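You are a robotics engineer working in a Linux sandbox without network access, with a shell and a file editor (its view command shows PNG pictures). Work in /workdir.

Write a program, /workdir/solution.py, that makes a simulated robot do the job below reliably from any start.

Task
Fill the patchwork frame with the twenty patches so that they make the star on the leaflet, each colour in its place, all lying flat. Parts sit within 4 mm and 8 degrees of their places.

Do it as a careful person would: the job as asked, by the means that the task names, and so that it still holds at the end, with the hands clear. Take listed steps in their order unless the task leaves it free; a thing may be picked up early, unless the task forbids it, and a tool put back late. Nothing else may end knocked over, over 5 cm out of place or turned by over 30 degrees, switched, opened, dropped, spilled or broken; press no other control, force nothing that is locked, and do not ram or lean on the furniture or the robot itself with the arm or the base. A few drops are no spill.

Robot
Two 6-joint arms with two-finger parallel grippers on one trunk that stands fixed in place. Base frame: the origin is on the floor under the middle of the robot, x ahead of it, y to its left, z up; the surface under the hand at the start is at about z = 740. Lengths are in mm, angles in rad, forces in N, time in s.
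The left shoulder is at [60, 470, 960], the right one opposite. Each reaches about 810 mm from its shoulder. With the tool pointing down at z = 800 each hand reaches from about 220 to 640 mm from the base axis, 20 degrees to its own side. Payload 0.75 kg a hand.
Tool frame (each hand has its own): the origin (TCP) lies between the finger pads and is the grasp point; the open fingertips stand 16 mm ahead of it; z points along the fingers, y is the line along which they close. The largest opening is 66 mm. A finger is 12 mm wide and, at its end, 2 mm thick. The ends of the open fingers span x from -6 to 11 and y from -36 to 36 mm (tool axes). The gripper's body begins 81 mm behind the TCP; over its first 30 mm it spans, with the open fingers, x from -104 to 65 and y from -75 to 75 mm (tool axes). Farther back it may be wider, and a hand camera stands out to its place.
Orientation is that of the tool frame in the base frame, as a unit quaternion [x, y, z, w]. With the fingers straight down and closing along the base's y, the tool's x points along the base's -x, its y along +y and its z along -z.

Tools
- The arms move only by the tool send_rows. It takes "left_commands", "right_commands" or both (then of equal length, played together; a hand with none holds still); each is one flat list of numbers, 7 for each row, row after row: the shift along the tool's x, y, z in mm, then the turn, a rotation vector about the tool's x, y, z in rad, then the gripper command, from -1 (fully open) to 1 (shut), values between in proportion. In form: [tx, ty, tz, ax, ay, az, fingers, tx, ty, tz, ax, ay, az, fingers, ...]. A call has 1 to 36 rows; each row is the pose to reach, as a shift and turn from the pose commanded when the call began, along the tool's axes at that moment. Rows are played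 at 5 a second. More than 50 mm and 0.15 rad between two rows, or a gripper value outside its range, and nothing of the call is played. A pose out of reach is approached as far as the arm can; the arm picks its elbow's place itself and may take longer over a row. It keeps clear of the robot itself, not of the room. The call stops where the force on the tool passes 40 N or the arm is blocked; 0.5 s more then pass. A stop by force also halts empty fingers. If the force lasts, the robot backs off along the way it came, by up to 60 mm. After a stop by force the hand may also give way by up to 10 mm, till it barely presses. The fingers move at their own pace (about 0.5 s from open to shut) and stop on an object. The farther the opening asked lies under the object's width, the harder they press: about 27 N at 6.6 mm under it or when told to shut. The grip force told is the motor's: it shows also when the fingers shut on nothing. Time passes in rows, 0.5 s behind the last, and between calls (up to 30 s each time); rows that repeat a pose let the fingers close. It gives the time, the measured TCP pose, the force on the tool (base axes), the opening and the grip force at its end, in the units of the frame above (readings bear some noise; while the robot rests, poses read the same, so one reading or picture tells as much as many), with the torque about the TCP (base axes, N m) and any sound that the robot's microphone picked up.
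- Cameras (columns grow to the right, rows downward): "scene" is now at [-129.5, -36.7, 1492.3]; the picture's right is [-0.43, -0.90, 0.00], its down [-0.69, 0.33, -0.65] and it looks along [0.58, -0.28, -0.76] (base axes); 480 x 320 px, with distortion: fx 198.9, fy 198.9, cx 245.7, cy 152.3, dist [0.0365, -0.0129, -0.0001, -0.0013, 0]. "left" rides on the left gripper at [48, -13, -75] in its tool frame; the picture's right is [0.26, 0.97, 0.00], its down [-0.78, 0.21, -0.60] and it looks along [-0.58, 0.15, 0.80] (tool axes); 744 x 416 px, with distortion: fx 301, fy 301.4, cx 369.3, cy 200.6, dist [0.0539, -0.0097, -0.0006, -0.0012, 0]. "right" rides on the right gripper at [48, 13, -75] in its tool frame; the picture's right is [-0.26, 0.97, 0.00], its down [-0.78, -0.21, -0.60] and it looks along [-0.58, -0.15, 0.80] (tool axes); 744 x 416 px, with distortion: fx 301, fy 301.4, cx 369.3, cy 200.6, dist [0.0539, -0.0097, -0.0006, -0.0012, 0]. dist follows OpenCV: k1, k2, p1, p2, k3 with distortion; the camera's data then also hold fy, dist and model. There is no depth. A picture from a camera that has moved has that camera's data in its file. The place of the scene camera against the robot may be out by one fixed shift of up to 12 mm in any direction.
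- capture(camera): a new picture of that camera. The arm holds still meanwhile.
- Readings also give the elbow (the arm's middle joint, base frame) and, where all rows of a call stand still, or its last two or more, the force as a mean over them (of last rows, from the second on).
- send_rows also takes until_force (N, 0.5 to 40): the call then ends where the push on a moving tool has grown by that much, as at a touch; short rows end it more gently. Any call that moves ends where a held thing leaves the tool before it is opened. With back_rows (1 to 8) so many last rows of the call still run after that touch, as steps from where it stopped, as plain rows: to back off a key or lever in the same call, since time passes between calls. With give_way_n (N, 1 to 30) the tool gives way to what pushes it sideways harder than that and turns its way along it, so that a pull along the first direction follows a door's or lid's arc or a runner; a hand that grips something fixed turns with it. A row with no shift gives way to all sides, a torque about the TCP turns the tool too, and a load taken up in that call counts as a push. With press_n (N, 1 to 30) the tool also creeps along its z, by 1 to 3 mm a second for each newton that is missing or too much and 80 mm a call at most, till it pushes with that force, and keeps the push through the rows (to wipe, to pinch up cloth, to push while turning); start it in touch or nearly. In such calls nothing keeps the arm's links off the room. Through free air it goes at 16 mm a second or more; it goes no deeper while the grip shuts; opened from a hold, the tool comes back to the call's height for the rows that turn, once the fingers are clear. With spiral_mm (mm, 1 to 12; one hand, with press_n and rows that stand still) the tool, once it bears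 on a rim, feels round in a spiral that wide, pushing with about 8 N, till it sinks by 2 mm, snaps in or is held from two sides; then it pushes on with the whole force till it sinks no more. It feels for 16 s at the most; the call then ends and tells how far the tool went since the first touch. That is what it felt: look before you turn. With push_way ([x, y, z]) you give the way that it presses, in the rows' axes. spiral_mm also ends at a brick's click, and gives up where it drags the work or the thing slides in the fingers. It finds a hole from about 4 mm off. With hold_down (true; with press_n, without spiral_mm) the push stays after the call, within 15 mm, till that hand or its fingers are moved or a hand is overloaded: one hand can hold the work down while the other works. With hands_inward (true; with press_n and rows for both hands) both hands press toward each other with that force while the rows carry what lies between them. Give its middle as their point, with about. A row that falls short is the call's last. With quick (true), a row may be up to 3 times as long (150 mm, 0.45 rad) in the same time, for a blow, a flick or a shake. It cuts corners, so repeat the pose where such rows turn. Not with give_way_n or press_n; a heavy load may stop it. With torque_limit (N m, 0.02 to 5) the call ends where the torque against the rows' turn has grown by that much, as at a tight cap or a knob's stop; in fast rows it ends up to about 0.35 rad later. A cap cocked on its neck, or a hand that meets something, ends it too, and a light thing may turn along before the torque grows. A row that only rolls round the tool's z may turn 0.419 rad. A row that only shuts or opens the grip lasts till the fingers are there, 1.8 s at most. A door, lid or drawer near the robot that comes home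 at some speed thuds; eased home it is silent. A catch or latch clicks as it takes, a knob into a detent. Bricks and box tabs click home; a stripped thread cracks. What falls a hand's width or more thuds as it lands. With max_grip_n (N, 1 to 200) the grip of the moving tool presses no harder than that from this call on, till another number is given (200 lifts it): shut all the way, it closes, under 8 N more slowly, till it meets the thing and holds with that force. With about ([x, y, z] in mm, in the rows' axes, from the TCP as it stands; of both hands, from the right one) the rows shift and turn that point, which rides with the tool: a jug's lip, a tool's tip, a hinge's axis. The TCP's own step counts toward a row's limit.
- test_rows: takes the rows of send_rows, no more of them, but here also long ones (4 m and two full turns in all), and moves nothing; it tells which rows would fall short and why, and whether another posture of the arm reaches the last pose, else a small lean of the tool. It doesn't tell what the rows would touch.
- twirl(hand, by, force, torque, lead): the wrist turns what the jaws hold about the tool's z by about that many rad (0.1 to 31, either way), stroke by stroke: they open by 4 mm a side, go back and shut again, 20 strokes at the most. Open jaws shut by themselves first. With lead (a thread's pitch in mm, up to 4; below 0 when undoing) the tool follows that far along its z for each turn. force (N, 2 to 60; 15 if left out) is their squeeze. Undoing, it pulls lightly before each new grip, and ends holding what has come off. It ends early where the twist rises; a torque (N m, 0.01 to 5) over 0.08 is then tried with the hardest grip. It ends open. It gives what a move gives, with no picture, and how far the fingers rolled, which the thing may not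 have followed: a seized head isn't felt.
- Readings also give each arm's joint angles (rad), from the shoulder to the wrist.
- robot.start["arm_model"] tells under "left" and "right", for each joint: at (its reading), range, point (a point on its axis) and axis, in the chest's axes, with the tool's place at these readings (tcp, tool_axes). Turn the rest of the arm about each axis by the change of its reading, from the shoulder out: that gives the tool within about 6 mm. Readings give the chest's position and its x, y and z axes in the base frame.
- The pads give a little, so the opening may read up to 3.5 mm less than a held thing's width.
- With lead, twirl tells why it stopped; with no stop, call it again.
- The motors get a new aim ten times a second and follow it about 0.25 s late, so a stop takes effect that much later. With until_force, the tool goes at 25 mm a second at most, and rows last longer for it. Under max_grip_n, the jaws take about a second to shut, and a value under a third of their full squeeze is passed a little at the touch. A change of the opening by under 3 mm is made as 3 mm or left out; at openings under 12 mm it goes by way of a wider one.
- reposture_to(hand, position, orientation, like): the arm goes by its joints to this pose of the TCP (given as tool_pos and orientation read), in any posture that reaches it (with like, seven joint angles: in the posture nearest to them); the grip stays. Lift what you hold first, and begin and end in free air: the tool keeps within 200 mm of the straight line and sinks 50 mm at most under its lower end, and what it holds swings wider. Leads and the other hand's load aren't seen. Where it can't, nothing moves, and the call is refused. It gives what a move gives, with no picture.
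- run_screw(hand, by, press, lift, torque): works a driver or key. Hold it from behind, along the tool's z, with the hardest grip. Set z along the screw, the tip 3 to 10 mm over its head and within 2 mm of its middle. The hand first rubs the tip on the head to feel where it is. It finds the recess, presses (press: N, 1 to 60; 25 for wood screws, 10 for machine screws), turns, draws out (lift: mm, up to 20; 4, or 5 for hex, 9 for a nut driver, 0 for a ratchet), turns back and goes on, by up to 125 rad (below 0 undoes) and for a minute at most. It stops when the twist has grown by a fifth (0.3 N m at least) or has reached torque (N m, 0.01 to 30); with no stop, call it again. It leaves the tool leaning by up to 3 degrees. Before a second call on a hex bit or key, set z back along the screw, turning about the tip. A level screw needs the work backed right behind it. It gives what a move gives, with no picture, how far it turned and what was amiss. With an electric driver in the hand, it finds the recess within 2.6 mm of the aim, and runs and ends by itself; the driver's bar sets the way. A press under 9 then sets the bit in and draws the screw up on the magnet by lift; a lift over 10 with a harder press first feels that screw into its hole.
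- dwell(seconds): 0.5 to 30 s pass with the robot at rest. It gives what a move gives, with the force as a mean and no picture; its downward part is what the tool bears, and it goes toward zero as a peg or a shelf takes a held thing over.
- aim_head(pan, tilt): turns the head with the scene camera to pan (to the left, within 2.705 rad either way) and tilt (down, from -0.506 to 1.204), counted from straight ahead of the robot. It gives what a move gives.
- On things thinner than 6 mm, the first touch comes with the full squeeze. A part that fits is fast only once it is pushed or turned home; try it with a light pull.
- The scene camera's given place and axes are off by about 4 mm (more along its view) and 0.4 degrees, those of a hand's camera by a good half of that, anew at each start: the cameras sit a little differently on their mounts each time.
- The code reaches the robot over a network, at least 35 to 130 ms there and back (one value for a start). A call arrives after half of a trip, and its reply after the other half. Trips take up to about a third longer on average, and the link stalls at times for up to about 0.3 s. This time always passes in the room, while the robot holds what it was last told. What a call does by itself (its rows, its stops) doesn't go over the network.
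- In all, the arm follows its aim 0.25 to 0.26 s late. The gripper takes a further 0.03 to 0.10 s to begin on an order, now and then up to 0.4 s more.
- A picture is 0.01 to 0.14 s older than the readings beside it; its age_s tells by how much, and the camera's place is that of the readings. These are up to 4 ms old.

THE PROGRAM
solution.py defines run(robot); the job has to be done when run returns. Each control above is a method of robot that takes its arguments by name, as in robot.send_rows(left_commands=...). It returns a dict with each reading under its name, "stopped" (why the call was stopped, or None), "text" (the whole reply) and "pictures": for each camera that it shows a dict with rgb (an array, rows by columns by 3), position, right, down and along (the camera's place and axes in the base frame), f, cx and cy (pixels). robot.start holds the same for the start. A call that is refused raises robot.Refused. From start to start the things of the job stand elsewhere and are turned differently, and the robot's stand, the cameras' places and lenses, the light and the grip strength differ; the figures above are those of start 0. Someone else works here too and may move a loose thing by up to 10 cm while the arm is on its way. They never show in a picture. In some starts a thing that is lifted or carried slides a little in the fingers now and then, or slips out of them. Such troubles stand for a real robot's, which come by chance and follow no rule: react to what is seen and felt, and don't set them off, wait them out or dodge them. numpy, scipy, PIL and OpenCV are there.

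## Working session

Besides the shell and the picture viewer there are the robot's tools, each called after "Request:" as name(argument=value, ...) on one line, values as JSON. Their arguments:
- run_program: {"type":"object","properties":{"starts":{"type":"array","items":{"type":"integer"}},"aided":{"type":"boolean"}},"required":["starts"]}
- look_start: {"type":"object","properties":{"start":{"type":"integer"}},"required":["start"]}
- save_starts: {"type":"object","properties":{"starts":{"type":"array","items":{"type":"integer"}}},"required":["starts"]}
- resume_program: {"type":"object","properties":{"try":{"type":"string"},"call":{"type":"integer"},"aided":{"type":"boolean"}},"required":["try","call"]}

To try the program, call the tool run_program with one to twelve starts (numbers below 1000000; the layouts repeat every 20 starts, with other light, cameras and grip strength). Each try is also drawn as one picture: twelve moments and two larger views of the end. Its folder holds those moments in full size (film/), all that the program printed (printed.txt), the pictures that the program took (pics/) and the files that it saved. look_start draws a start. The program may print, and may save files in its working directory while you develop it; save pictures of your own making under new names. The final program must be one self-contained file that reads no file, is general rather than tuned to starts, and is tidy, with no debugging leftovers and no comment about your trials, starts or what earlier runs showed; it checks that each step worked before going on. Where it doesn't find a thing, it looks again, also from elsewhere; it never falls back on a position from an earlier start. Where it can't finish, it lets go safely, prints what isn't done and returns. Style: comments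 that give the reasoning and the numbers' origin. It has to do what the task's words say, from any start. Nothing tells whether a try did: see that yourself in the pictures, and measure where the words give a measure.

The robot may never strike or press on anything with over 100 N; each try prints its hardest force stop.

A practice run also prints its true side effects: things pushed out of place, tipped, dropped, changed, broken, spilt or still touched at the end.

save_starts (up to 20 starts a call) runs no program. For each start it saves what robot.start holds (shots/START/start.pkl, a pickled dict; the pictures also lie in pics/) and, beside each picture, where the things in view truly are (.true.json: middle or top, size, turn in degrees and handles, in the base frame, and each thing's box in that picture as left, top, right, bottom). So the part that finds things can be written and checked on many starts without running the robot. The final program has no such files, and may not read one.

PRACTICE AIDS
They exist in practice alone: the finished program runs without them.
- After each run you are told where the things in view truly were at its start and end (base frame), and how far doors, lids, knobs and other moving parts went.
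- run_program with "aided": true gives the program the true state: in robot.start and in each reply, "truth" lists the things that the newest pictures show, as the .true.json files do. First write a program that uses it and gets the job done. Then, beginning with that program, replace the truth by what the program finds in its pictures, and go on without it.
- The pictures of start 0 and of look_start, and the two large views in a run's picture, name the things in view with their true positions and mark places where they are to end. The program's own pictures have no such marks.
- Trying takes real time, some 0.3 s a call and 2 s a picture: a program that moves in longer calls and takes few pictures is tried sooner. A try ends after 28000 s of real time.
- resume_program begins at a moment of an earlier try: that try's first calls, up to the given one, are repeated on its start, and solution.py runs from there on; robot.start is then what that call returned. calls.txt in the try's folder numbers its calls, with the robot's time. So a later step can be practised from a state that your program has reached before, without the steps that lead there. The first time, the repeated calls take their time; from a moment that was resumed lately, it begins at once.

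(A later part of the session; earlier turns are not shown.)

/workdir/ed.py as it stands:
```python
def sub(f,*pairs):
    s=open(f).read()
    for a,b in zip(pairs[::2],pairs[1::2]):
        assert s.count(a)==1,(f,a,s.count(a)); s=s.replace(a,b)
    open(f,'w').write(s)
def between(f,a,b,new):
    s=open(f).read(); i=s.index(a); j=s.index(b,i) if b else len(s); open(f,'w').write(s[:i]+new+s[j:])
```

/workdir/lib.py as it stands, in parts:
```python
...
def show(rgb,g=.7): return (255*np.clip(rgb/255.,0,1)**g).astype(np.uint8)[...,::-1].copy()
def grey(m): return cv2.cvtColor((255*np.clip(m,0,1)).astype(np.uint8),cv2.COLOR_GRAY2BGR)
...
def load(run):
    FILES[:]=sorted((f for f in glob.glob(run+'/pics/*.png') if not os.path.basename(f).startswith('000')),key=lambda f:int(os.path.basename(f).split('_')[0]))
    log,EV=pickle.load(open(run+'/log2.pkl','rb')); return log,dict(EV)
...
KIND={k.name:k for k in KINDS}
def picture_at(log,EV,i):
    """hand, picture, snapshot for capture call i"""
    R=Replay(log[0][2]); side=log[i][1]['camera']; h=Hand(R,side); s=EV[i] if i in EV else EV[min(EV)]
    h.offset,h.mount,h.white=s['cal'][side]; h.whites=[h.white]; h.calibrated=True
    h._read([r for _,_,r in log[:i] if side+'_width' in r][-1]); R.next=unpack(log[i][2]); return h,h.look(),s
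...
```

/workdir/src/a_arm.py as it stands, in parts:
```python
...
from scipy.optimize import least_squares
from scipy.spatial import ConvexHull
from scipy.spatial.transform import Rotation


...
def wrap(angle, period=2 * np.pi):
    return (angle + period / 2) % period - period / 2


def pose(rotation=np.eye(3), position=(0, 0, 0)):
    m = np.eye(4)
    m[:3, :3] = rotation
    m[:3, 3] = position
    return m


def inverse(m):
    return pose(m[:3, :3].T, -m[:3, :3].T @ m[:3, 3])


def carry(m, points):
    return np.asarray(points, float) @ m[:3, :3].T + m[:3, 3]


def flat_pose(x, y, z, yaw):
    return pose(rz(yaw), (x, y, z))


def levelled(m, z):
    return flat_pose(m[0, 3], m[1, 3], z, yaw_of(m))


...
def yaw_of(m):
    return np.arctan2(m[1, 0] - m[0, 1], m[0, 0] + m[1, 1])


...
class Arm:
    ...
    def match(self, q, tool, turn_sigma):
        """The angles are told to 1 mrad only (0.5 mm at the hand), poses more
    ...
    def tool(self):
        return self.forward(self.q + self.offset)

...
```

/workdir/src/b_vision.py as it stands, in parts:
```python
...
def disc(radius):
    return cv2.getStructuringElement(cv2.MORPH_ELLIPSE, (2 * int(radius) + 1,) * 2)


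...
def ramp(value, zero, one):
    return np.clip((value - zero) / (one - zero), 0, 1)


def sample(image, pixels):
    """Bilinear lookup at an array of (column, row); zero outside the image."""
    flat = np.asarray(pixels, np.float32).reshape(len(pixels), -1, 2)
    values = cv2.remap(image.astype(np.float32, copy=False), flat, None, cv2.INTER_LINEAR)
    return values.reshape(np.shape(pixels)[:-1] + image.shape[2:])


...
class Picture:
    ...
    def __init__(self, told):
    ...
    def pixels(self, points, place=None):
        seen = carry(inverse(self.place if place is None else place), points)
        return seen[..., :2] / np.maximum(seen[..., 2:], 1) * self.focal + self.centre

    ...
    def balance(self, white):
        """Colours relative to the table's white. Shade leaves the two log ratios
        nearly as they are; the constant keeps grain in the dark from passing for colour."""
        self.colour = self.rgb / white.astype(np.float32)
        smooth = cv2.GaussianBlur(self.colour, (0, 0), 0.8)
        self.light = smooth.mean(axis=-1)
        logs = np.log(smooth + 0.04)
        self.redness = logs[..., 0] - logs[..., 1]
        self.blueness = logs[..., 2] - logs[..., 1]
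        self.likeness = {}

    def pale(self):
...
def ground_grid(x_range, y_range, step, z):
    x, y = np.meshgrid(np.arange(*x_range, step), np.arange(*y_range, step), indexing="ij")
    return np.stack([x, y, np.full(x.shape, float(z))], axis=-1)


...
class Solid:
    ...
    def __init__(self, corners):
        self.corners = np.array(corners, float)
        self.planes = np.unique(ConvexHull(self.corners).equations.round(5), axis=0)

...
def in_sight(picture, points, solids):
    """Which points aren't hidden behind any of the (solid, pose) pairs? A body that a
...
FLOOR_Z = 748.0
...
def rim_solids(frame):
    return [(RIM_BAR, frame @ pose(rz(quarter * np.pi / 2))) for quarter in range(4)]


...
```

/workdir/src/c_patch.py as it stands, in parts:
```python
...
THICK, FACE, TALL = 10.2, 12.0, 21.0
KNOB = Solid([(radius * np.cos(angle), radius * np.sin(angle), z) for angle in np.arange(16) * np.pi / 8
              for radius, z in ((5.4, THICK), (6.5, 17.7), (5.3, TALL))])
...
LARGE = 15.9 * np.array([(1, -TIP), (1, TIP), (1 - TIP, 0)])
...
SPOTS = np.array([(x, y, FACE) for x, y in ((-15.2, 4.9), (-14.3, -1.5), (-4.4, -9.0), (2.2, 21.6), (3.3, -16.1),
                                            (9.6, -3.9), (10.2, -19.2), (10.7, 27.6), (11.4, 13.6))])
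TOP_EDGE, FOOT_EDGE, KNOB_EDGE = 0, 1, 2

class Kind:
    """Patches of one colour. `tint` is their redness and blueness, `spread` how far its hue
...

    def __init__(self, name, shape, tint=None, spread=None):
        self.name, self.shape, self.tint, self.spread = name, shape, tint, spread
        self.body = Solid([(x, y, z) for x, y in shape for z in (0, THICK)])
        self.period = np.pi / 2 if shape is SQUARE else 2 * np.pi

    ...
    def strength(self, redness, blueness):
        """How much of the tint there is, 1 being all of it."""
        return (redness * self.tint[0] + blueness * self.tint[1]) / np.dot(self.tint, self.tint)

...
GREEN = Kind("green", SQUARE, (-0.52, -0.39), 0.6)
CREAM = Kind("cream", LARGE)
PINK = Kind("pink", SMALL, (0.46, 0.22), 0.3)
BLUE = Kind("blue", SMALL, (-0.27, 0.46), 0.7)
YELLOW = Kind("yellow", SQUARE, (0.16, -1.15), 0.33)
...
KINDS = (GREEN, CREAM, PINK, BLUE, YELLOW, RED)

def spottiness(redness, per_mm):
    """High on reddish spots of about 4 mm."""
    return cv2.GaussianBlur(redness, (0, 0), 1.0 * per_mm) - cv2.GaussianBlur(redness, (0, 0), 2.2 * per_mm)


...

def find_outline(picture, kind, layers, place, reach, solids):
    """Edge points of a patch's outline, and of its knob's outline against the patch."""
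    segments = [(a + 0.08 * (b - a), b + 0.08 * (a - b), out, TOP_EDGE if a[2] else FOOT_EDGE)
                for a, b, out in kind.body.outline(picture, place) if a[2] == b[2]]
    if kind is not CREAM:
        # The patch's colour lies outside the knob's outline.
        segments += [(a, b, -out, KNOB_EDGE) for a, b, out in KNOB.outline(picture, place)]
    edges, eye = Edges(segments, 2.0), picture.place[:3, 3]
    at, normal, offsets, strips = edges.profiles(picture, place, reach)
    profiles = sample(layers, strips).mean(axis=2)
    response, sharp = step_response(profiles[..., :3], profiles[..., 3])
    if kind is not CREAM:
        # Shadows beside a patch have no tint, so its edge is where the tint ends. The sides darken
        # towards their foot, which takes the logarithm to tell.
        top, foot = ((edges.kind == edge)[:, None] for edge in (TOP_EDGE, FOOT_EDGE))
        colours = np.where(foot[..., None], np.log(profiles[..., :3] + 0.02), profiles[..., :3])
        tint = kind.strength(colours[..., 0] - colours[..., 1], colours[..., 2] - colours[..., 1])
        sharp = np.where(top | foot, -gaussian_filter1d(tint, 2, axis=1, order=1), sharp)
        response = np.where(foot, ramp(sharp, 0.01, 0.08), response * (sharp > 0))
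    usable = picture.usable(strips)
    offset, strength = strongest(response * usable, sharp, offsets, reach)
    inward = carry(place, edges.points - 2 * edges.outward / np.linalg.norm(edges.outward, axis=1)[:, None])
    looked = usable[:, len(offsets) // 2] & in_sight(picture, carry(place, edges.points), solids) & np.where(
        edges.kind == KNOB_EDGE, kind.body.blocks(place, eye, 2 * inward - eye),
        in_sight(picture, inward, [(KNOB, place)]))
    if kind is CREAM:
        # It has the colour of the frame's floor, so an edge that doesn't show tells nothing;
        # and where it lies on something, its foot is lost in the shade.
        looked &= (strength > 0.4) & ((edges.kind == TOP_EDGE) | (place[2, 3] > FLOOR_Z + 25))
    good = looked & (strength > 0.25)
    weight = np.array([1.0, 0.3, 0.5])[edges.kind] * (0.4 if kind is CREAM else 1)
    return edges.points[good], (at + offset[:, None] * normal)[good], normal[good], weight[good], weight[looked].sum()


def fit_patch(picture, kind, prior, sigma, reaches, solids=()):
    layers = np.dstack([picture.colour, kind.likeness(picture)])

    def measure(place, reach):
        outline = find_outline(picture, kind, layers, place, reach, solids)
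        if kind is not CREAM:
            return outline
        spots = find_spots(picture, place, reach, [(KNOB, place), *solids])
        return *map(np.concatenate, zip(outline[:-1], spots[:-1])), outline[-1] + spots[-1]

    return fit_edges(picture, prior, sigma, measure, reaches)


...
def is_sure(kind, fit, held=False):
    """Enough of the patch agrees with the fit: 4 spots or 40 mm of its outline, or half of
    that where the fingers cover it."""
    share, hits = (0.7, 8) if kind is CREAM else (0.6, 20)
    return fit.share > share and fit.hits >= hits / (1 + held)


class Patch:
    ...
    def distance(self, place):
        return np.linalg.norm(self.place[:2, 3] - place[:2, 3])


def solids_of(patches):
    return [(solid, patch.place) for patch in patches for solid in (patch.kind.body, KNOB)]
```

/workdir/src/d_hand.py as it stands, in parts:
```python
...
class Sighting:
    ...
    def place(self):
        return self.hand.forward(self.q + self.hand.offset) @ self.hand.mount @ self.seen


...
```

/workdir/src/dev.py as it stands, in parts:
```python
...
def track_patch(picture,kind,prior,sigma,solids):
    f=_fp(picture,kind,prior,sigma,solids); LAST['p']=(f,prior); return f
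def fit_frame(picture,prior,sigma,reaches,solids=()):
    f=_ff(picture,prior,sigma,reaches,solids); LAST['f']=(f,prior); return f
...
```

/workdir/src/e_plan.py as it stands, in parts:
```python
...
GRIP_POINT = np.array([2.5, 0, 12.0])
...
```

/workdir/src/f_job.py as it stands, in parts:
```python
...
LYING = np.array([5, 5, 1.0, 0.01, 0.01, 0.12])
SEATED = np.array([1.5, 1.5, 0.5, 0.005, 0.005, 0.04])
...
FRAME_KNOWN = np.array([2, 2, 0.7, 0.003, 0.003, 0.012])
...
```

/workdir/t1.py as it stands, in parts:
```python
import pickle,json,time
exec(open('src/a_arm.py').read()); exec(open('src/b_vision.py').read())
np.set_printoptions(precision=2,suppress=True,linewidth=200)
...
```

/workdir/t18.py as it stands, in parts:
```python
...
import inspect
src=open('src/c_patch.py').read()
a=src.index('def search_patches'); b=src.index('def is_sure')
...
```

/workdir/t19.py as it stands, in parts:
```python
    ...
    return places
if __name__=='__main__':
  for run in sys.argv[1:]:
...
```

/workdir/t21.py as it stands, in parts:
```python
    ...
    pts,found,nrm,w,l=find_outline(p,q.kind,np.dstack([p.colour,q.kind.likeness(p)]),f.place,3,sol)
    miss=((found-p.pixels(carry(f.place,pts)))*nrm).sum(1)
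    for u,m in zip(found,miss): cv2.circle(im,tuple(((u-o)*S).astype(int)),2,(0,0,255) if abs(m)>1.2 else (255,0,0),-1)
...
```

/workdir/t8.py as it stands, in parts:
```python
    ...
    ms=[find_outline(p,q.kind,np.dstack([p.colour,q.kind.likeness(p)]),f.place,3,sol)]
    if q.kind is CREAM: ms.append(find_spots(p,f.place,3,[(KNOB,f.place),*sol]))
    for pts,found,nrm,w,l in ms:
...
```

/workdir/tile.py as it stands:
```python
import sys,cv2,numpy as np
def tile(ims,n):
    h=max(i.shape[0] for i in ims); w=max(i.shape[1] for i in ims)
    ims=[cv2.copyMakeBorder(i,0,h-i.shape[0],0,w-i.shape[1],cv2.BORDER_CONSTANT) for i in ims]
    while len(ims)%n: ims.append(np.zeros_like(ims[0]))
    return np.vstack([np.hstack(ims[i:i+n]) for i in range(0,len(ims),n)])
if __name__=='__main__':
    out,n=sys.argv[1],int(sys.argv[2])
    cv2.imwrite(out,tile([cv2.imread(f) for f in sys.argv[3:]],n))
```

View /workdir/v/a.png

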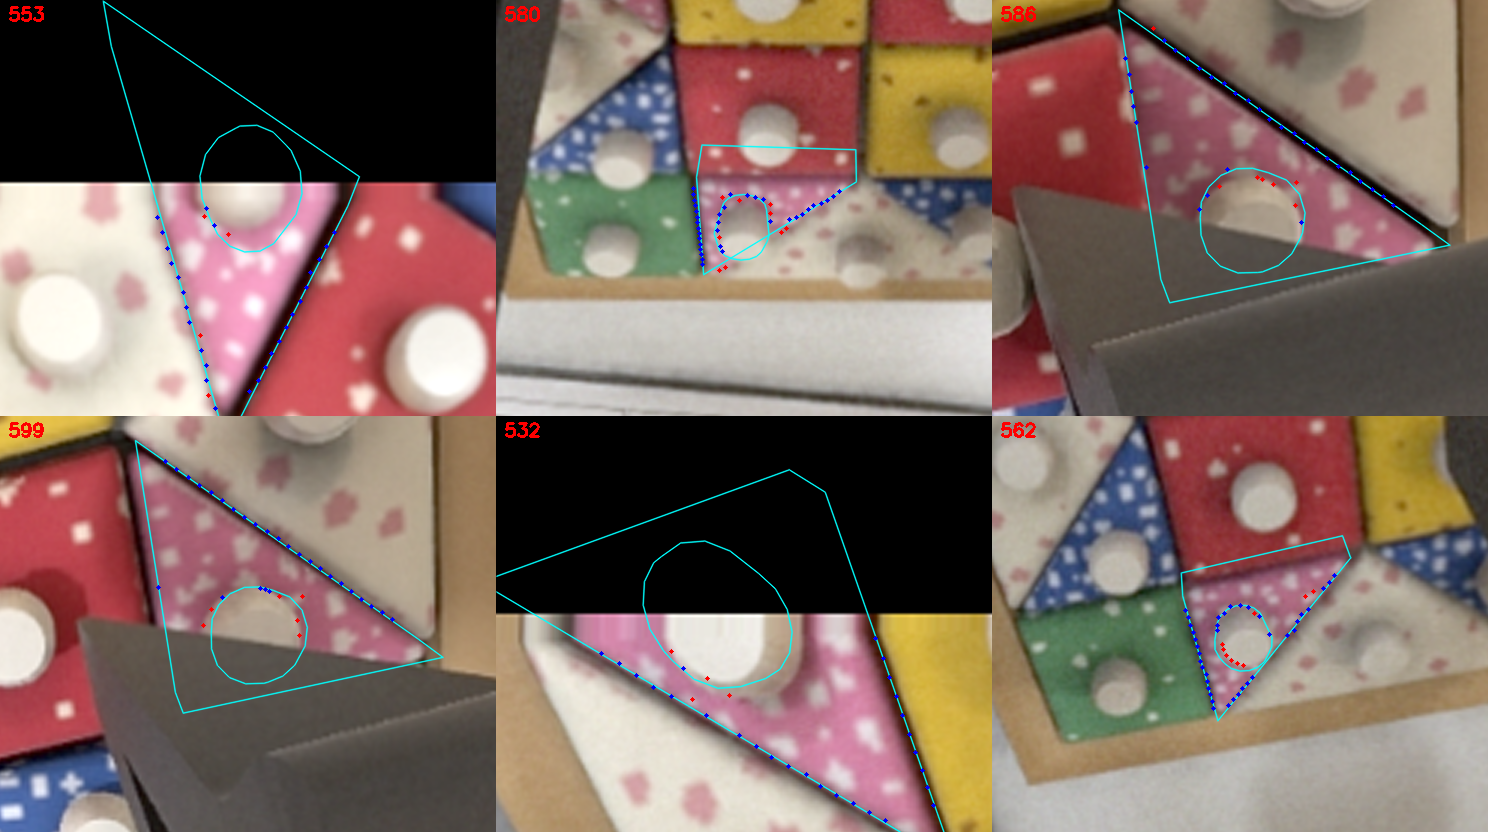

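```bash
cd /workdir && cat > t22.py <<'E'
from lib import *
import re
# rectified faces from the confirm views on trays
out={}
for run in sys.argv[1:]:
    log,EV=load(run); L=open(run+'/dev.txt').read().split('\n')
    for l in L:
        m=re.match(r'\s*(\d+)\s+\d+\s+refit (\w+)  True (\S+)/',l)
        if not m or float(m[3])<.8: continue
        i=int(m[1]); kind=KIND[m[2]]
        if i not in EV: continue
        h,p,s=picture_at(log,EV,i)
        P=[Patch(KIND[n],pl) for n,pl in s['patches']]; q=min((q for q in P if q.kind is kind),key=lambda q:q.distance(h.tool@pose(position=GRIP_POINT)))
        if np.abs((inverse(s['frame'])@q.place)[:2,3]).max()<100 or q.distance(h.tool@pose(position=GRIP_POINT))>25: continue
        f=track_patch(p,kind,q.place,LYING,[])
        g=ground_grid((-32,40),(-40,40),.25,FACE); w=carry(f.place,g); u=p.pixels(w)
        ok=(sample(p.clear,u)>.99)&in_sight(p,w.reshape(-1,3),[(KNOB,f.place)]).reshape(g.shape[:2])
        out.setdefault(kind.name,[]).append((sample(p.colour,u).astype(np.float16),ok))
pickle.dump(out,open('faces.pkl','wb'))
print({k:len(v) for k,v in out.items()})
rows=[np.hstack([cv2.resize(show(im.astype(np.float32)*230*(ok[...,None]*.7+.3)),None,fx=.55,fy=.55) for im,ok in out[k][:8]]) for k in ('pink','blue','green','red','yellow')]
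cv2.imwrite('v/a.png',np.vstack(rows))
E
export OMP_NUM_THREADS=1 OPENBLAS_NUM_THREADS=1; time python3 t22.py runs/014_start[2346] runs/013_start0
```

```text
{'green': 38, 'cream': 48, 'blue': 23, 'pink': 30, 'yellow': 10, 'red': 10}
real	0m44.882s
user	0m43.203s
sys	0m3.073s
```

View /workdir/v/a.png

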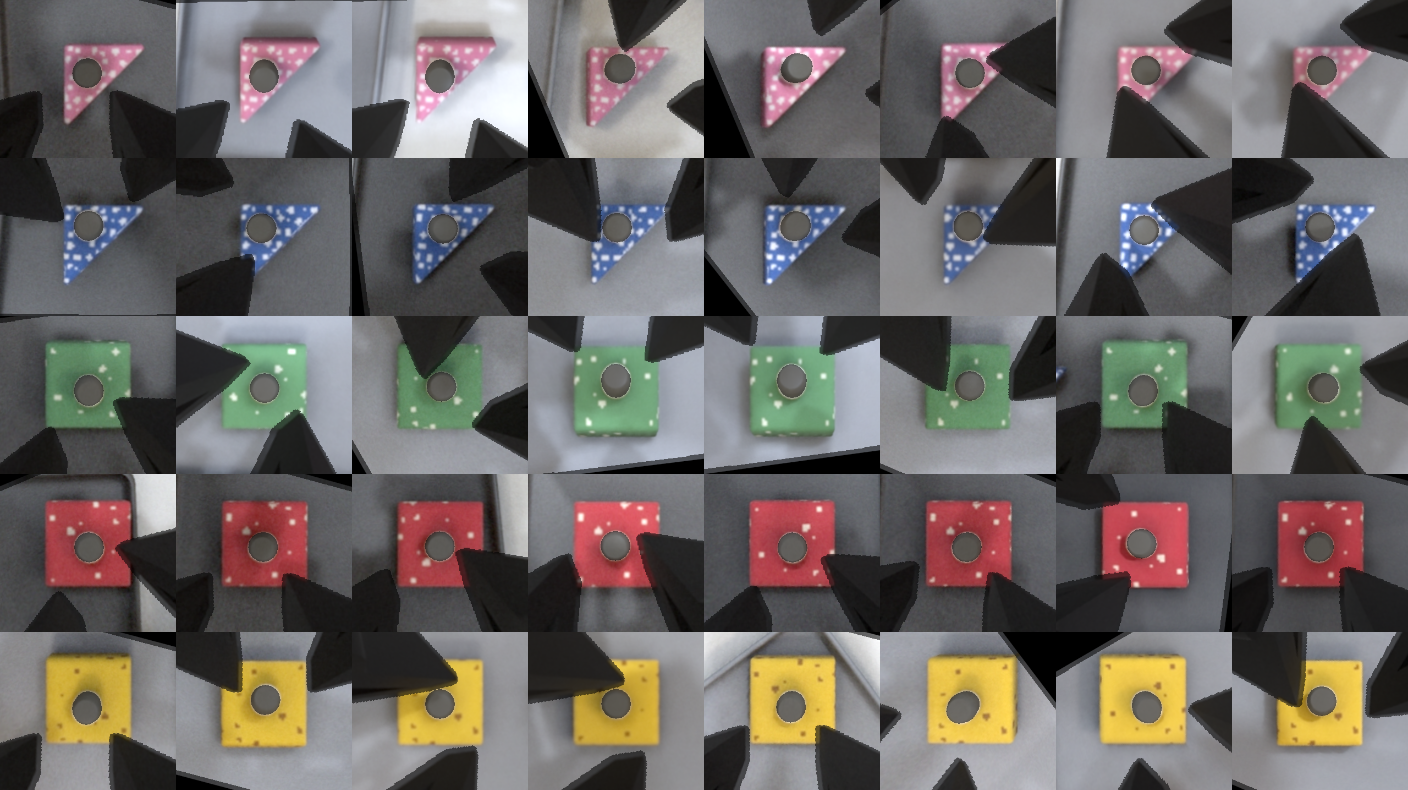

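```bash
cd /workdir && cat > t23.py <<'E'
from lib import *
out=pickle.load(open('faces.pkl','rb')); ims=[]
g=ground_grid((-32,40),(-40,40),.25,FACE)
for k in ('pink','blue'):
    S=sum(im.astype(np.float32)*ok[...,None] for im,ok in out[k]); N=sum(ok.astype(np.float32) for _,ok in out[k]); M=S/np.maximum(N,1)[...,None]
    logs=np.log(M+.04); t=-KIND[k].strength(logs[...,0]-logs[...,1],logs[...,2]-logs[...,1])
    sp=spottiness(t,4); pk=(sp==cv2.dilate(sp,disc(6)))&(sp>.04)
    inside=(g[...,0]>-9.6)&(g[...,1]>-9.6)&((g[...,0]+g[...,1])/2**.5<9.6)&(np.hypot(g[...,0],g[...,1])>7.5)
    P=[(round(float(g[i,j,0]),1),round(float(g[i,j,1]),1),round(float(sp[i,j]),2)) for i,j in np.argwhere(pk&inside)]; print(k,P)
    a=cv2.resize(np.hstack([show(M*230),grey(sp*4+.4)]).reshape(len(M),2,-1,3)[70:250,:,100:280].reshape(180,-1,3),None,fx=3,fy=3)
    for x,y,s in P: cv2.circle(a,(int(((y+40)*4-100)*3+540),int(((x+32)*4-70)*3)),4,(0,0,255),-1)
    ims.append(a)
cv2.imwrite('v/a.png',np.vstack(ims))
E
export OMP_NUM_THREADS=1 OPENBLAS_NUM_THREADS=1; python3 t23.py
```

```text
pink [(-9.0, -4.8, 0.12), (-9.0, 2.8, 0.22), (-8.5, 12.2, 0.29), (-7.2, 6.8, 0.14), (-5.0, -9.5, 0.25), (-4.8, 7.8, 0.19), (-3.2, 15.8, 0.23), (1.5, 11.0, 0.19), (3.0, -7.8, 0.21), (7.8, -8.2, 0.3), (13.2, -5.0, 0.38), (17.0, -8.8, 0.16)]
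blue [(-9.0, -4.8, 0.05), (-9.0, 2.5, 0.18), (-8.5, 12.2, 0.33), (-5.0, -9.5, 0.25), (-4.8, 7.8, 0.25), (-3.2, 15.8, 0.27), (1.5, 11.0, 0.2), (2.8, -7.5, 0.2), (7.8, -8.0, 0.33), (13.2, -5.0, 0.38), (17.0, -8.5, 0.2)]
```

View /workdir/v/a.png

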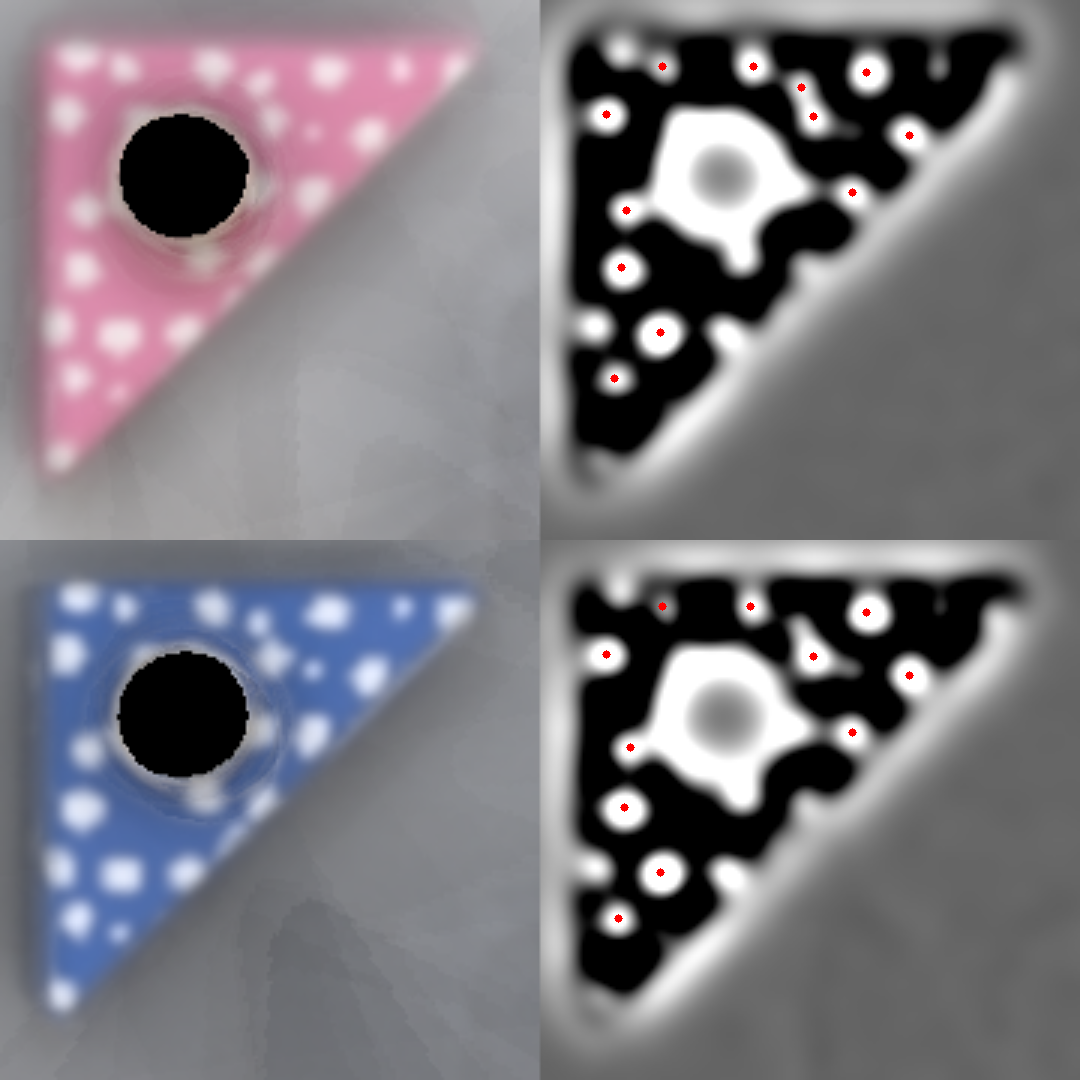

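```bash
cd /workdir && cp src/c_patch.py /tmp/c_patch_old.py && python3 - <<'E'
from ed import *
f='src/c_patch.py'
sub(f,'''TOP_EDGE, FOOT_EDGE''','''# The same for the clearest of the white dots on the pink and the blue ones.
DOTS = np.array([(x, y, FACE) for x, y in ((-9.0, 2.6), (-8.5, 12.2), (-5.0, -9.5), (-3.2, 15.8), (1.5, 11.0),
                                           (2.9, -7.6), (7.8, -8.1), (13.2, -5.0), (17.0, -8.6))])
TOP_EDGE, FOOT_EDGE''',
'''    def __init__(self, name, shape, tint=None, spread=None):
        self.name, self.shape, self.tint, self.spread = name, shape, tint, spread
''','''    def __init__(self, name, shape, tint=None, spread=None, spots=None):
        self.name, self.shape, self.tint, self.spread, self.spots = name, shape, tint, spread, spots
''','CREAM = Kind("cream", LARGE)','CREAM = Kind("cream", LARGE, spots=SPOTS)','(0.46, 0.22), 0.3)','(0.46, 0.22), 0.3, DOTS)','(-0.27, 0.46), 0.7)','(-0.27, 0.46), 0.7, DOTS)',
'''        if kind is not CREAM:
            return outline
        spots = find_spots(picture, place''','''        if kind.spots is None:
            return outline
        spots = find_spots(picture, kind, place''')
between(f,'def spottiness','def find_outline','''def spottiness(image, per_mm):
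    """High on spots of 3 to 4 mm that stand out from their surroundings."""
    return cv2.GaussianBlur(image, (0, 0), 1.0 * per_mm) - cv2.GaussianBlur(image, (0, 0), 2.2 * per_mm)


def find_spots(picture, kind, place, reach, solids):
    """The printed spots as pairs of edge points, one across and one down. They look alike, so
    the whole pattern is slid to where it fits best before each is sought on its own."""
    points = carry(place, kind.spots)
    per_mm = picture.focal[0] / np.linalg.norm(place[:3, 3] - picture.place[:3, 3])
    around = points[:, None] + 1.5 * np.array([(1, 0, 0), (-1, 0, 0), (0, 1, 0), (0, -1, 0)])
    looked = ((sample(picture.clear, picture.pixels(around)) > 0.99).all(axis=1)
              & in_sight(picture, around.reshape(-1, 3), solids).reshape(-1, 4).all(axis=1))
    spotty = spottiness(picture.redness if kind is CREAM else picture.whiteness, per_mm)
    square = ground_grid((-1, 1.01), (-1, 1.01), 0.05, 0).reshape(-1, 3)[:, :2]
    liking = 1 - 0.1 * (square ** 2).sum(axis=1)
    at = picture.pixels(points)[:, None]
    at += reach * square[(looked @ sample(spotty, at + reach * square) * liking).argmax()]
    # Each has a window of its own, too small to hold the next one as well.
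    windows = at + 0.4 * pdist(kind.spots).min() * per_mm * square
    response = sample(spotty, windows)
    best = response.argmax(axis=1)
    good = looked & (response.max(axis=1) > 0.02) & (np.abs(square[best]).max(axis=1) < 0.99)
    found = windows[np.arange(len(points)), best]
    return (np.repeat(kind.spots[good], 2, axis=0), np.repeat(found[good], 2, axis=0),
            np.tile(np.eye(2), (good.sum(), 1)), np.full(2 * good.sum(), 3.0), 2 * 3.0 * looked.sum())


''')
sub('src/b_vision.py','''        self.likeness = {}
''','''        self.whiteness = logs.min(axis=-1)
        self.likeness = {}
''')
sub('src/a_arm.py','from scipy.spatial import ConvexHull\n','from scipy.spatial import ConvexHull\nfrom scipy.spatial.distance import pdist\n')
E
cat ed.py; grep -n "def find_outline" src/c_patch.py
export OMP_NUM_THREADS=1 OPENBLAS_NUM_THREADS=1; python3 t21.py 014_start3 553 3 014_start3 580 3 014_start6 586 3 014_start6 599 3 014_start2 532 18 014_start2 562 3
```

```text
def sub(f,*pairs):
    s=open(f).read()
    for a,b in zip(pairs[::2],pairs[1::2]):
        assert s.count(a)==1,(f,a,s.count(a)); s=s.replace(a,b)
    open(f,'w').write(s)
def between(f,a,b,new):
    s=open(f).read(); i=s.index(a); j=s.index(b,i) if b else len(s); open(f,'w').write(s[:i]+new+s[j:])
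82:def find_outline(picture, kind, layers, place, reach, solids):
553 pink 0.65/29 [-1.9   2.03  0.    0.   -0.   -0.16] [0.29 0.47]
580 pink 0.79/35 [ 1.43 -2.05  0.14  0.02 -0.   -1.79] [0.81 0.32]
586 pink 0.65/32 [ 0.32  1.24 -0.02 -0.   -0.01 -0.31] [0.32 0.39]
599 pink 0.65/30 [ 2.01 -1.03  0.    0.01 -0.01  0.92] [0.46 0.45]
532 pink 0.75/26 [ 1.49 -1.46 -0.04  0.01 -0.01  0.19] [0.31 0.31]
562 pink 0.80/38 [ 0.87 -0.81 -0.13 -0.   -0.    0.15] [0.5  0.21]Traceback (most recent call last):
  File "<stdin>", line 3, in <module>
  File "/workdir/ed.py", line 4, in sub
    assert s.count(a)==1,(f,a,s.count(a)); s=s.replace(a,b)
           ^^^^^^^^^^^^^
AssertionError: ('src/c_patch.py', 'TOP_EDGE, FOOT_EDGE', 2)
```

View /workdir/v/a.png

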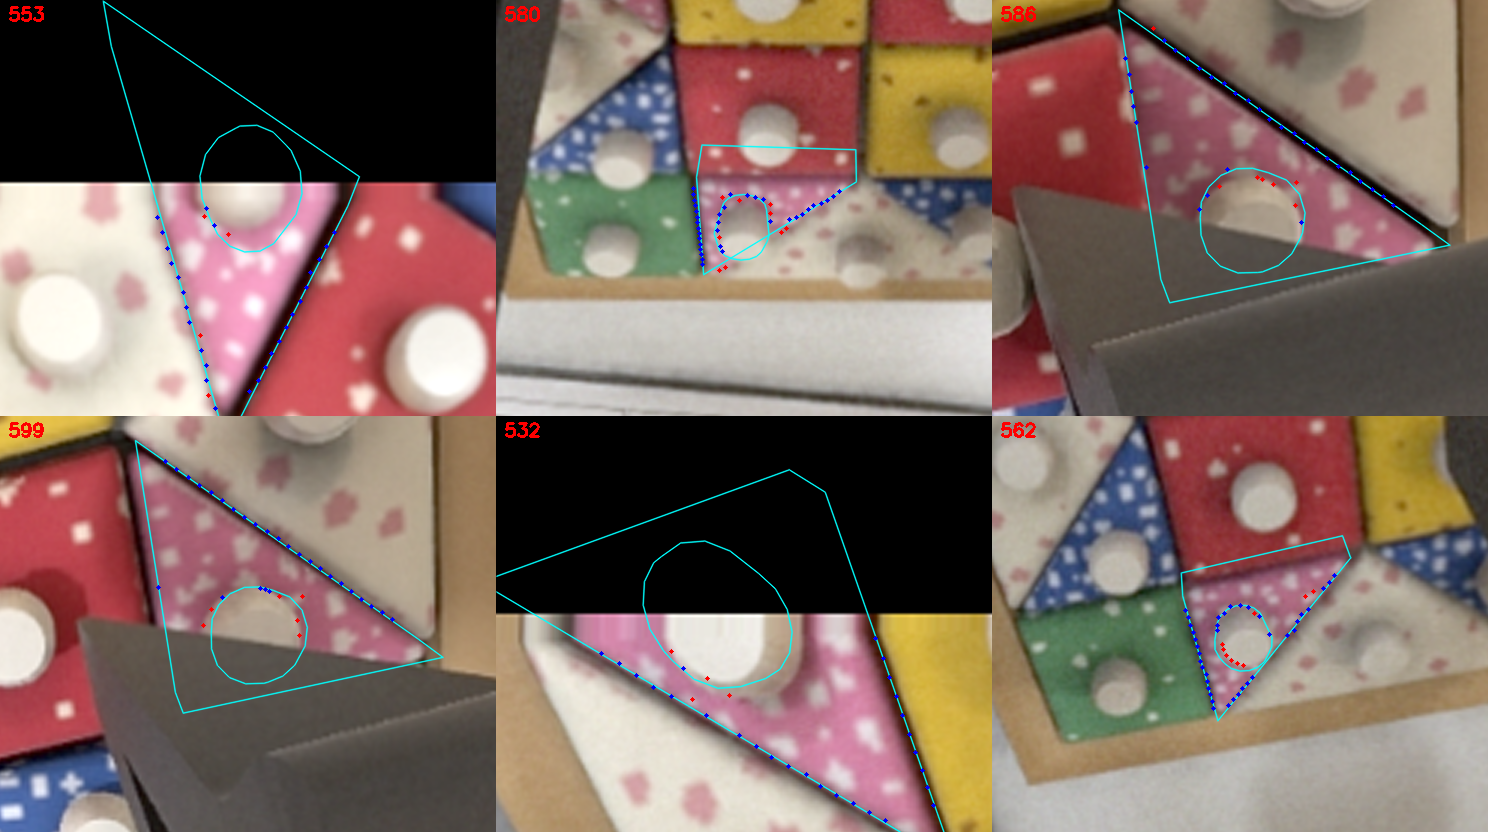

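```bash
cd /workdir && python3 - <<'E'
from ed import *
f='src/c_patch.py'
sub(f,'''TOP_EDGE, FOOT_EDGE, KNOB_EDGE =''','''# The same for the clearest of the white dots on the pink and the blue ones.
DOTS = np.array([(x, y, FACE) for x, y in ((-9.0, 2.6), (-8.5, 12.2), (-5.0, -9.5), (-3.2, 15.8), (1.5, 11.0),
                                           (2.9, -7.6), (7.8, -8.1), (13.2, -5.0), (17.0, -8.6))])
TOP_EDGE, FOOT_EDGE, KNOB_EDGE =''',
'''    def __init__(self, name, shape, tint=None, spread=None):
        self.name, self.shape, self.tint, self.spread = name, shape, tint, spread
''','''    def __init__(self, name, shape, tint=None, spread=None, spots=None):
        self.name, self.shape, self.tint, self.spread, self.spots = name, shape, tint, spread, spots
''','CREAM = Kind("cream", LARGE)','CREAM = Kind("cream", LARGE, spots=SPOTS)','(0.46, 0.22), 0.3)','(0.46, 0.22), 0.3, DOTS)','(-0.27, 0.46), 0.7)','(-0.27, 0.46), 0.7, DOTS)',
'''        if kind is not CREAM:
            return outline
        spots = find_spots(picture, place''','''        if kind.spots is None:
            return outline
        spots = find_spots(picture, kind, place''')
between(f,'def spottiness','def find_outline','''def spottiness(image, per_mm):
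    """High on spots of 3 to 4 mm that stand out from their surroundings."""
    return cv2.GaussianBlur(image, (0, 0), 1.0 * per_mm) - cv2.GaussianBlur(image, (0, 0), 2.2 * per_mm)


def find_spots(picture, kind, place, reach, solids):
    """The printed spots as pairs of edge points, one across and one down. They look alike, so
    the whole pattern is slid to where it fits best before each is sought on its own."""
    points = carry(place, kind.spots)
    per_mm = picture.focal[0] / np.linalg.norm(place[:3, 3] - picture.place[:3, 3])
    around = points[:, None] + 1.5 * np.array([(1, 0, 0), (-1, 0, 0), (0, 1, 0), (0, -1, 0)])
    looked = ((sample(picture.clear, picture.pixels(around)) > 0.99).all(axis=1)
              & in_sight(picture, around.reshape(-1, 3), solids).reshape(-1, 4).all(axis=1))
    spotty = spottiness(picture.redness if kind is CREAM else picture.whiteness, per_mm)
    square = ground_grid((-1, 1.01), (-1, 1.01), 0.05, 0).reshape(-1, 3)[:, :2]
    liking = 1 - 0.1 * (square ** 2).sum(axis=1)
    at = picture.pixels(points)[:, None]
    at += reach * square[(looked @ sample(spotty, at + reach * square) * liking).argmax()]
    # Each has a window of its own, too small to hold the next one as well.
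    windows = at + 0.4 * pdist(kind.spots).min() * per_mm * square
    response = sample(spotty, windows)
    best = response.argmax(axis=1)
    good = looked & (response.max(axis=1) > 0.02) & (np.abs(square[best]).max(axis=1) < 0.99)
    found = windows[np.arange(len(points)), best]
    return (np.repeat(kind.spots[good], 2, axis=0), np.repeat(found[good], 2, axis=0),
            np.tile(np.eye(2), (good.sum(), 1)), np.full(2 * good.sum(), 3.0), 2 * 3.0 * looked.sum())


''')
sub('src/b_vision.py','''        self.likeness = {}
''','''        self.whiteness = logs.min(axis=-1)
        self.likeness = {}
''')
sub('src/a_arm.py','from scipy.spatial import ConvexHull\n','from scipy.spatial import ConvexHull\nfrom scipy.spatial.distance import pdist\n')
sub('t21.py',"    miss=((found","    if q.kind.spots is not None: pts,found,nrm=[np.concatenate(x) for x in zip((pts,found,nrm),find_spots(p,q.kind,f.place,3,[(KNOB,f.place),*sol]))]\n    miss=((found")
sub('t8.py',"if q.kind is CREAM: ms.append(find_spots(p,f.place","if q.kind.spots is not None: ms.append(find_spots(p,q.kind,f.place")
E
export OMP_NUM_THREADS=1 OPENBLAS_NUM_THREADS=1; python3 t21.py 014_start3 553 3 014_start3 580 3 014_start6 586 3 014_start6 599 3 014_start2 532 18 014_start2 562 3
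```

```text
553 pink 0.76/17 [-0.16  0.28 -0.01  0.   -0.01 -1.63] [0.37 0.22]
580 pink 0.79/44 [ 1.09 -1.98  0.35  0.    0.01 -1.92] [0.63 0.19]
586 pink 0.69/36 [ 0.36  0.99 -0.07  0.   -0.04  0.21] [0.19 0.18]
599 pink 0.78/27 [ 1.06 -0.67  0.08  0.04 -0.01  2.03] [0.21 0.18]
532 pink 0.87/28 [-0.03 -0.03  0.02  0.   -0.01  0.46] [0.24 0.13]
562 pink 0.91/54 [-0.44 -0.3   0.06 -0.03 -0.03 -0.53] [0.38 0.15]
```

View /workdir/v/a.png

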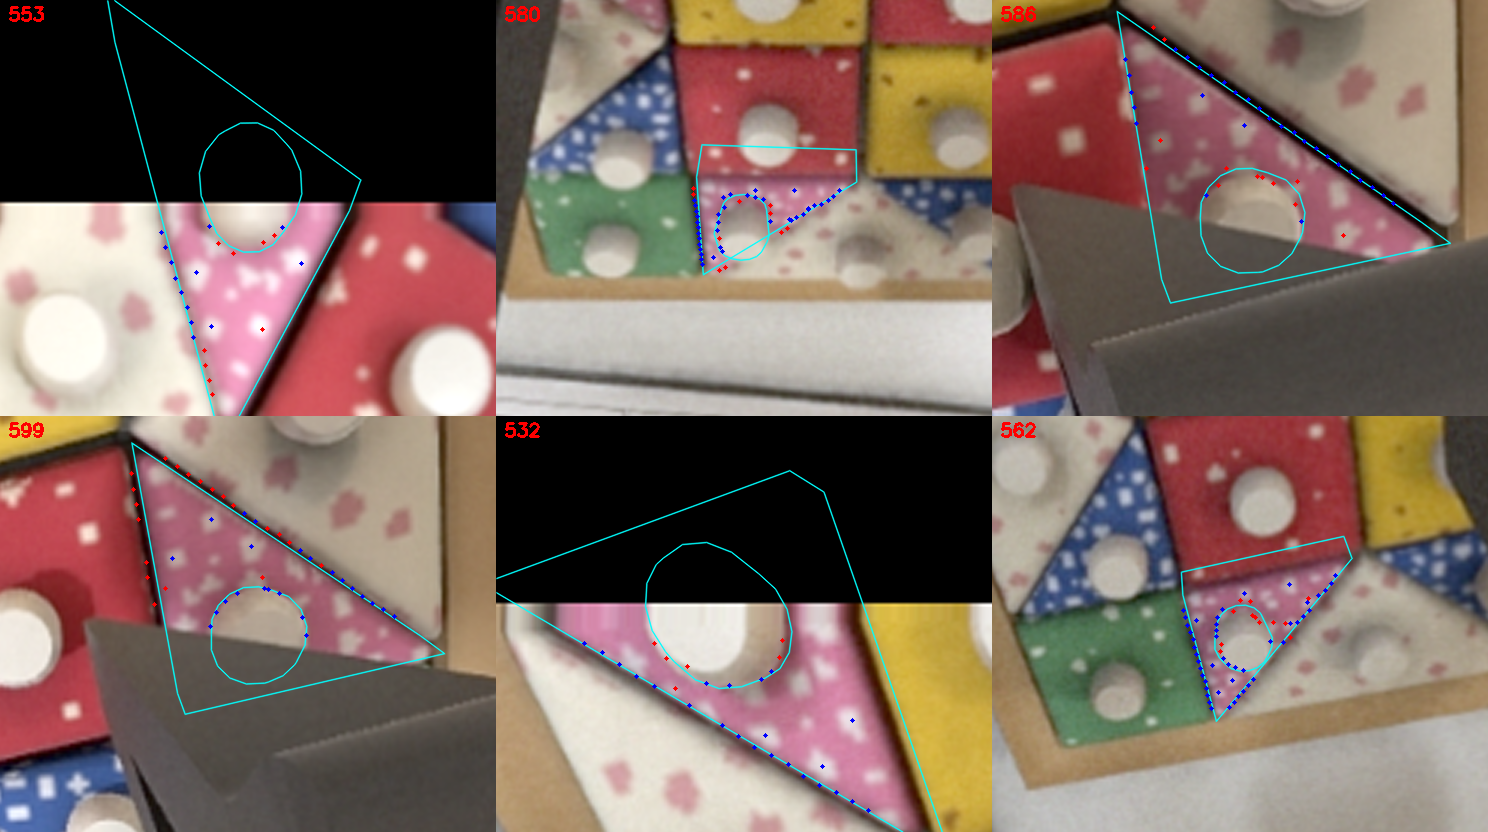

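```bash
cd /workdir && cat > t24.py <<'E'
from lib import *
import collections
# repeatability of seated fits over the views of one inspection (+ the picture before it)
def bench(runs=('014_start2','014_start3','014_start4','014_start6','013_start0')):
    B=[]
    for run in runs:
        log,EV=load('runs/'+run); L=open('runs/'+run+'/dev.txt').read().split('\n')
        spans=list(zip([int(l.split()[0]) for l in L if 'INSPECT' in l],[int(l.split()[0]) for l in L if ' inspect ' in l]))
        for a,b in spans[:2]:
            views=[]; idx=[i for i in sorted(EV) if a<=i<=b]; ref=EV[idx[-1]]
            for i in idx:
                h,p,s=picture_at(log,EV,i)
                P=[Patch(KIND[n],pl) for n,pl in ref['patches']]
                fr=fit_frame(p,levelled(ref['frame'],FLOOR_Z),FRAME_KNOWN,(8,5,3),solids_of(P)).place
                for q in P: q.place=levelled(fr@inverse(ref['frame'])@q.place,fr[2,3])
                views.append((p,fr,P))
            B.append((run,a,views))
    return B
def evaluate(B,kinds=KINDS,verbose=False):
    res=collections.defaultdict(list); rng=np.random.default_rng(0); n=collections.Counter(); sh=collections.defaultdict(list)
    for run,a,views in B:
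        M=collections.defaultdict(list)
        for p,fr,P in views:
            p.likeness={}
            for k,q in enumerate(P):
                d=np.linalg.norm((q.place-p.place)[:3,3])
                if q.kind not in kinds or d>240 or sample(p.clear,p.pixels(q.place[:3,3]+[0,0,12])[None,None])[0,0]<.99: continue
                sol=solids_of([o for o in P if o is not q and o.distance(q.place)<75])+rim_solids(fr)
                f=track_patch(p,q.kind,q.place@flat_pose(*rng.normal(0,.8,2),0,rng.normal(0,.015)),2*SEATED,sol); n[q.kind.name]+=1
                if is_sure(q.kind,f): r=inverse(fr)@f.place; M[k].append((*r[:2,3],yaw_of(r)-yaw_of(inverse(fr)@q.place))); sh[q.kind.name].append(f.share)
        for k,m in M.items():
            m=np.array(m); m[:,2]=np.degrees(wrap(m[:,2]))
            for i in range(len(m)):
                for j in range(i): res[P[k].kind.name].append((np.linalg.norm(m[i,:2]-m[j,:2]),abs(m[i,2]-m[j,2])))
    for k,v in res.items():
        v=np.array(v); print('  %-6s sure %d/%d share %.2f pairs %d  diff med %.2f p90 %.2f max %.2f  yaw p90 %.1f max %.1f'%(k,len(sh[k]),n[k],np.median(sh[k]),len(v),np.median(v[:,0]),np.percentile(v[:,0],90),v[:,0].max(),np.percentile(v[:,1],90),v[:,1].max()))
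if __name__=='__main__':
    B=bench(); print('now'); evaluate(B)
    PINK.spots=BLUE.spots=None; print('no dots'); evaluate(B,(PINK,BLUE)); PINK.spots=BLUE.spots=DOTS
    src=open('src/c_patch.py').read(); fo=src[src.index('def find_outline'):src.index('def fit_patch')]
    import lib
    for name,f in (('slope',fo.replace('response * (sharp > 0)','response * ramp(sharp / np.maximum(tint.max(axis=1, keepdims=True), 0.1), 0.01, 0.035)')),):
      for w in ('(0.4 if kind is CREAM else 1)','(1 if kind.spots is None else 0.4)'):
        exec(f.replace('(0.4 if kind is CREAM else 1)',w),lib.__dict__); print(name,w); evaluate(B,(PINK,BLUE) if 'spots' in w else KINDS)
E
export OMP_NUM_THREADS=1 OPENBLAS_NUM_THREADS=1; time python3 t24.py
```

```text
now
  yellow sure 44/44 share 0.94 pairs 58  diff med 0.51 p90 0.76 max 1.17  yaw p90 0.5 max 0.7
  blue   sure 88/88 share 0.93 pairs 111  diff med 0.47 p90 1.21 max 1.70  yaw p90 0.8 max 1.2
  green  sure 66/66 share 0.94 pairs 67  diff med 0.58 p90 1.11 max 1.64  yaw p90 0.4 max 0.7
  pink   sure 86/89 share 0.86 pairs 102  diff med 0.56 p90 1.00 max 1.45  yaw p90 1.6 max 2.6
  red    sure 53/54 share 0.91 pairs 82  diff med 0.44 p90 0.88 max 1.18  yaw p90 0.6 max 0.9
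  cream  sure 75/75 share 0.97 pairs 72  diff med 0.37 p90 0.75 max 1.16  yaw p90 0.5 max 0.9
no dots
  blue   sure 78/88 share 0.87 pairs 83  diff med 0.67 p90 1.36 max 2.57  yaw p90 0.7 max 1.7
  pink   sure 81/89 share 0.81 pairs 88  diff med 1.03 p90 2.17 max 4.36  yaw p90 1.4 max 4.6
slope (0.4 if kind is CREAM else 1)
  yellow sure 44/44 share 0.94 pairs 58  diff med 0.51 p90 0.76 max 1.17  yaw p90 0.5 max 0.7
  blue   sure 88/88 share 0.93 pairs 111  diff med 0.47 p90 1.21 max 1.70  yaw p90 0.8 max 1.2
  green  sure 66/66 share 0.94 pairs 67  diff med 0.58 p90 1.11 max 1.64  yaw p90 0.4 max 0.7
  pink   sure 86/89 share 0.85 pairs 102  diff med 0.55 p90 1.00 max 1.45  yaw p90 1.6 max 2.6
  red    sure 53/54 share 0.91 pairs 82  diff med 0.43 p90 0.83 max 1.18  yaw p90 0.6 max 0.9
  cream  sure 75/75 share 0.97 pairs 72  diff med 0.37 p90 0.75 max 1.16  yaw p90 0.5 max 0.9
slope (1 if kind.spots is None else 0.4)
  blue   sure 87/88 share 0.96 pairs 108  diff med 0.44 p90 1.09 max 1.84  yaw p90 0.8 max 2.1
  pink   sure 86/89 share 0.90 pairs 102  diff med 0.57 p90 1.03 max 1.54  yaw p90 1.5 max 3.2
real	1m20.542s
user	1m19.504s
sys	0m0.985s
```

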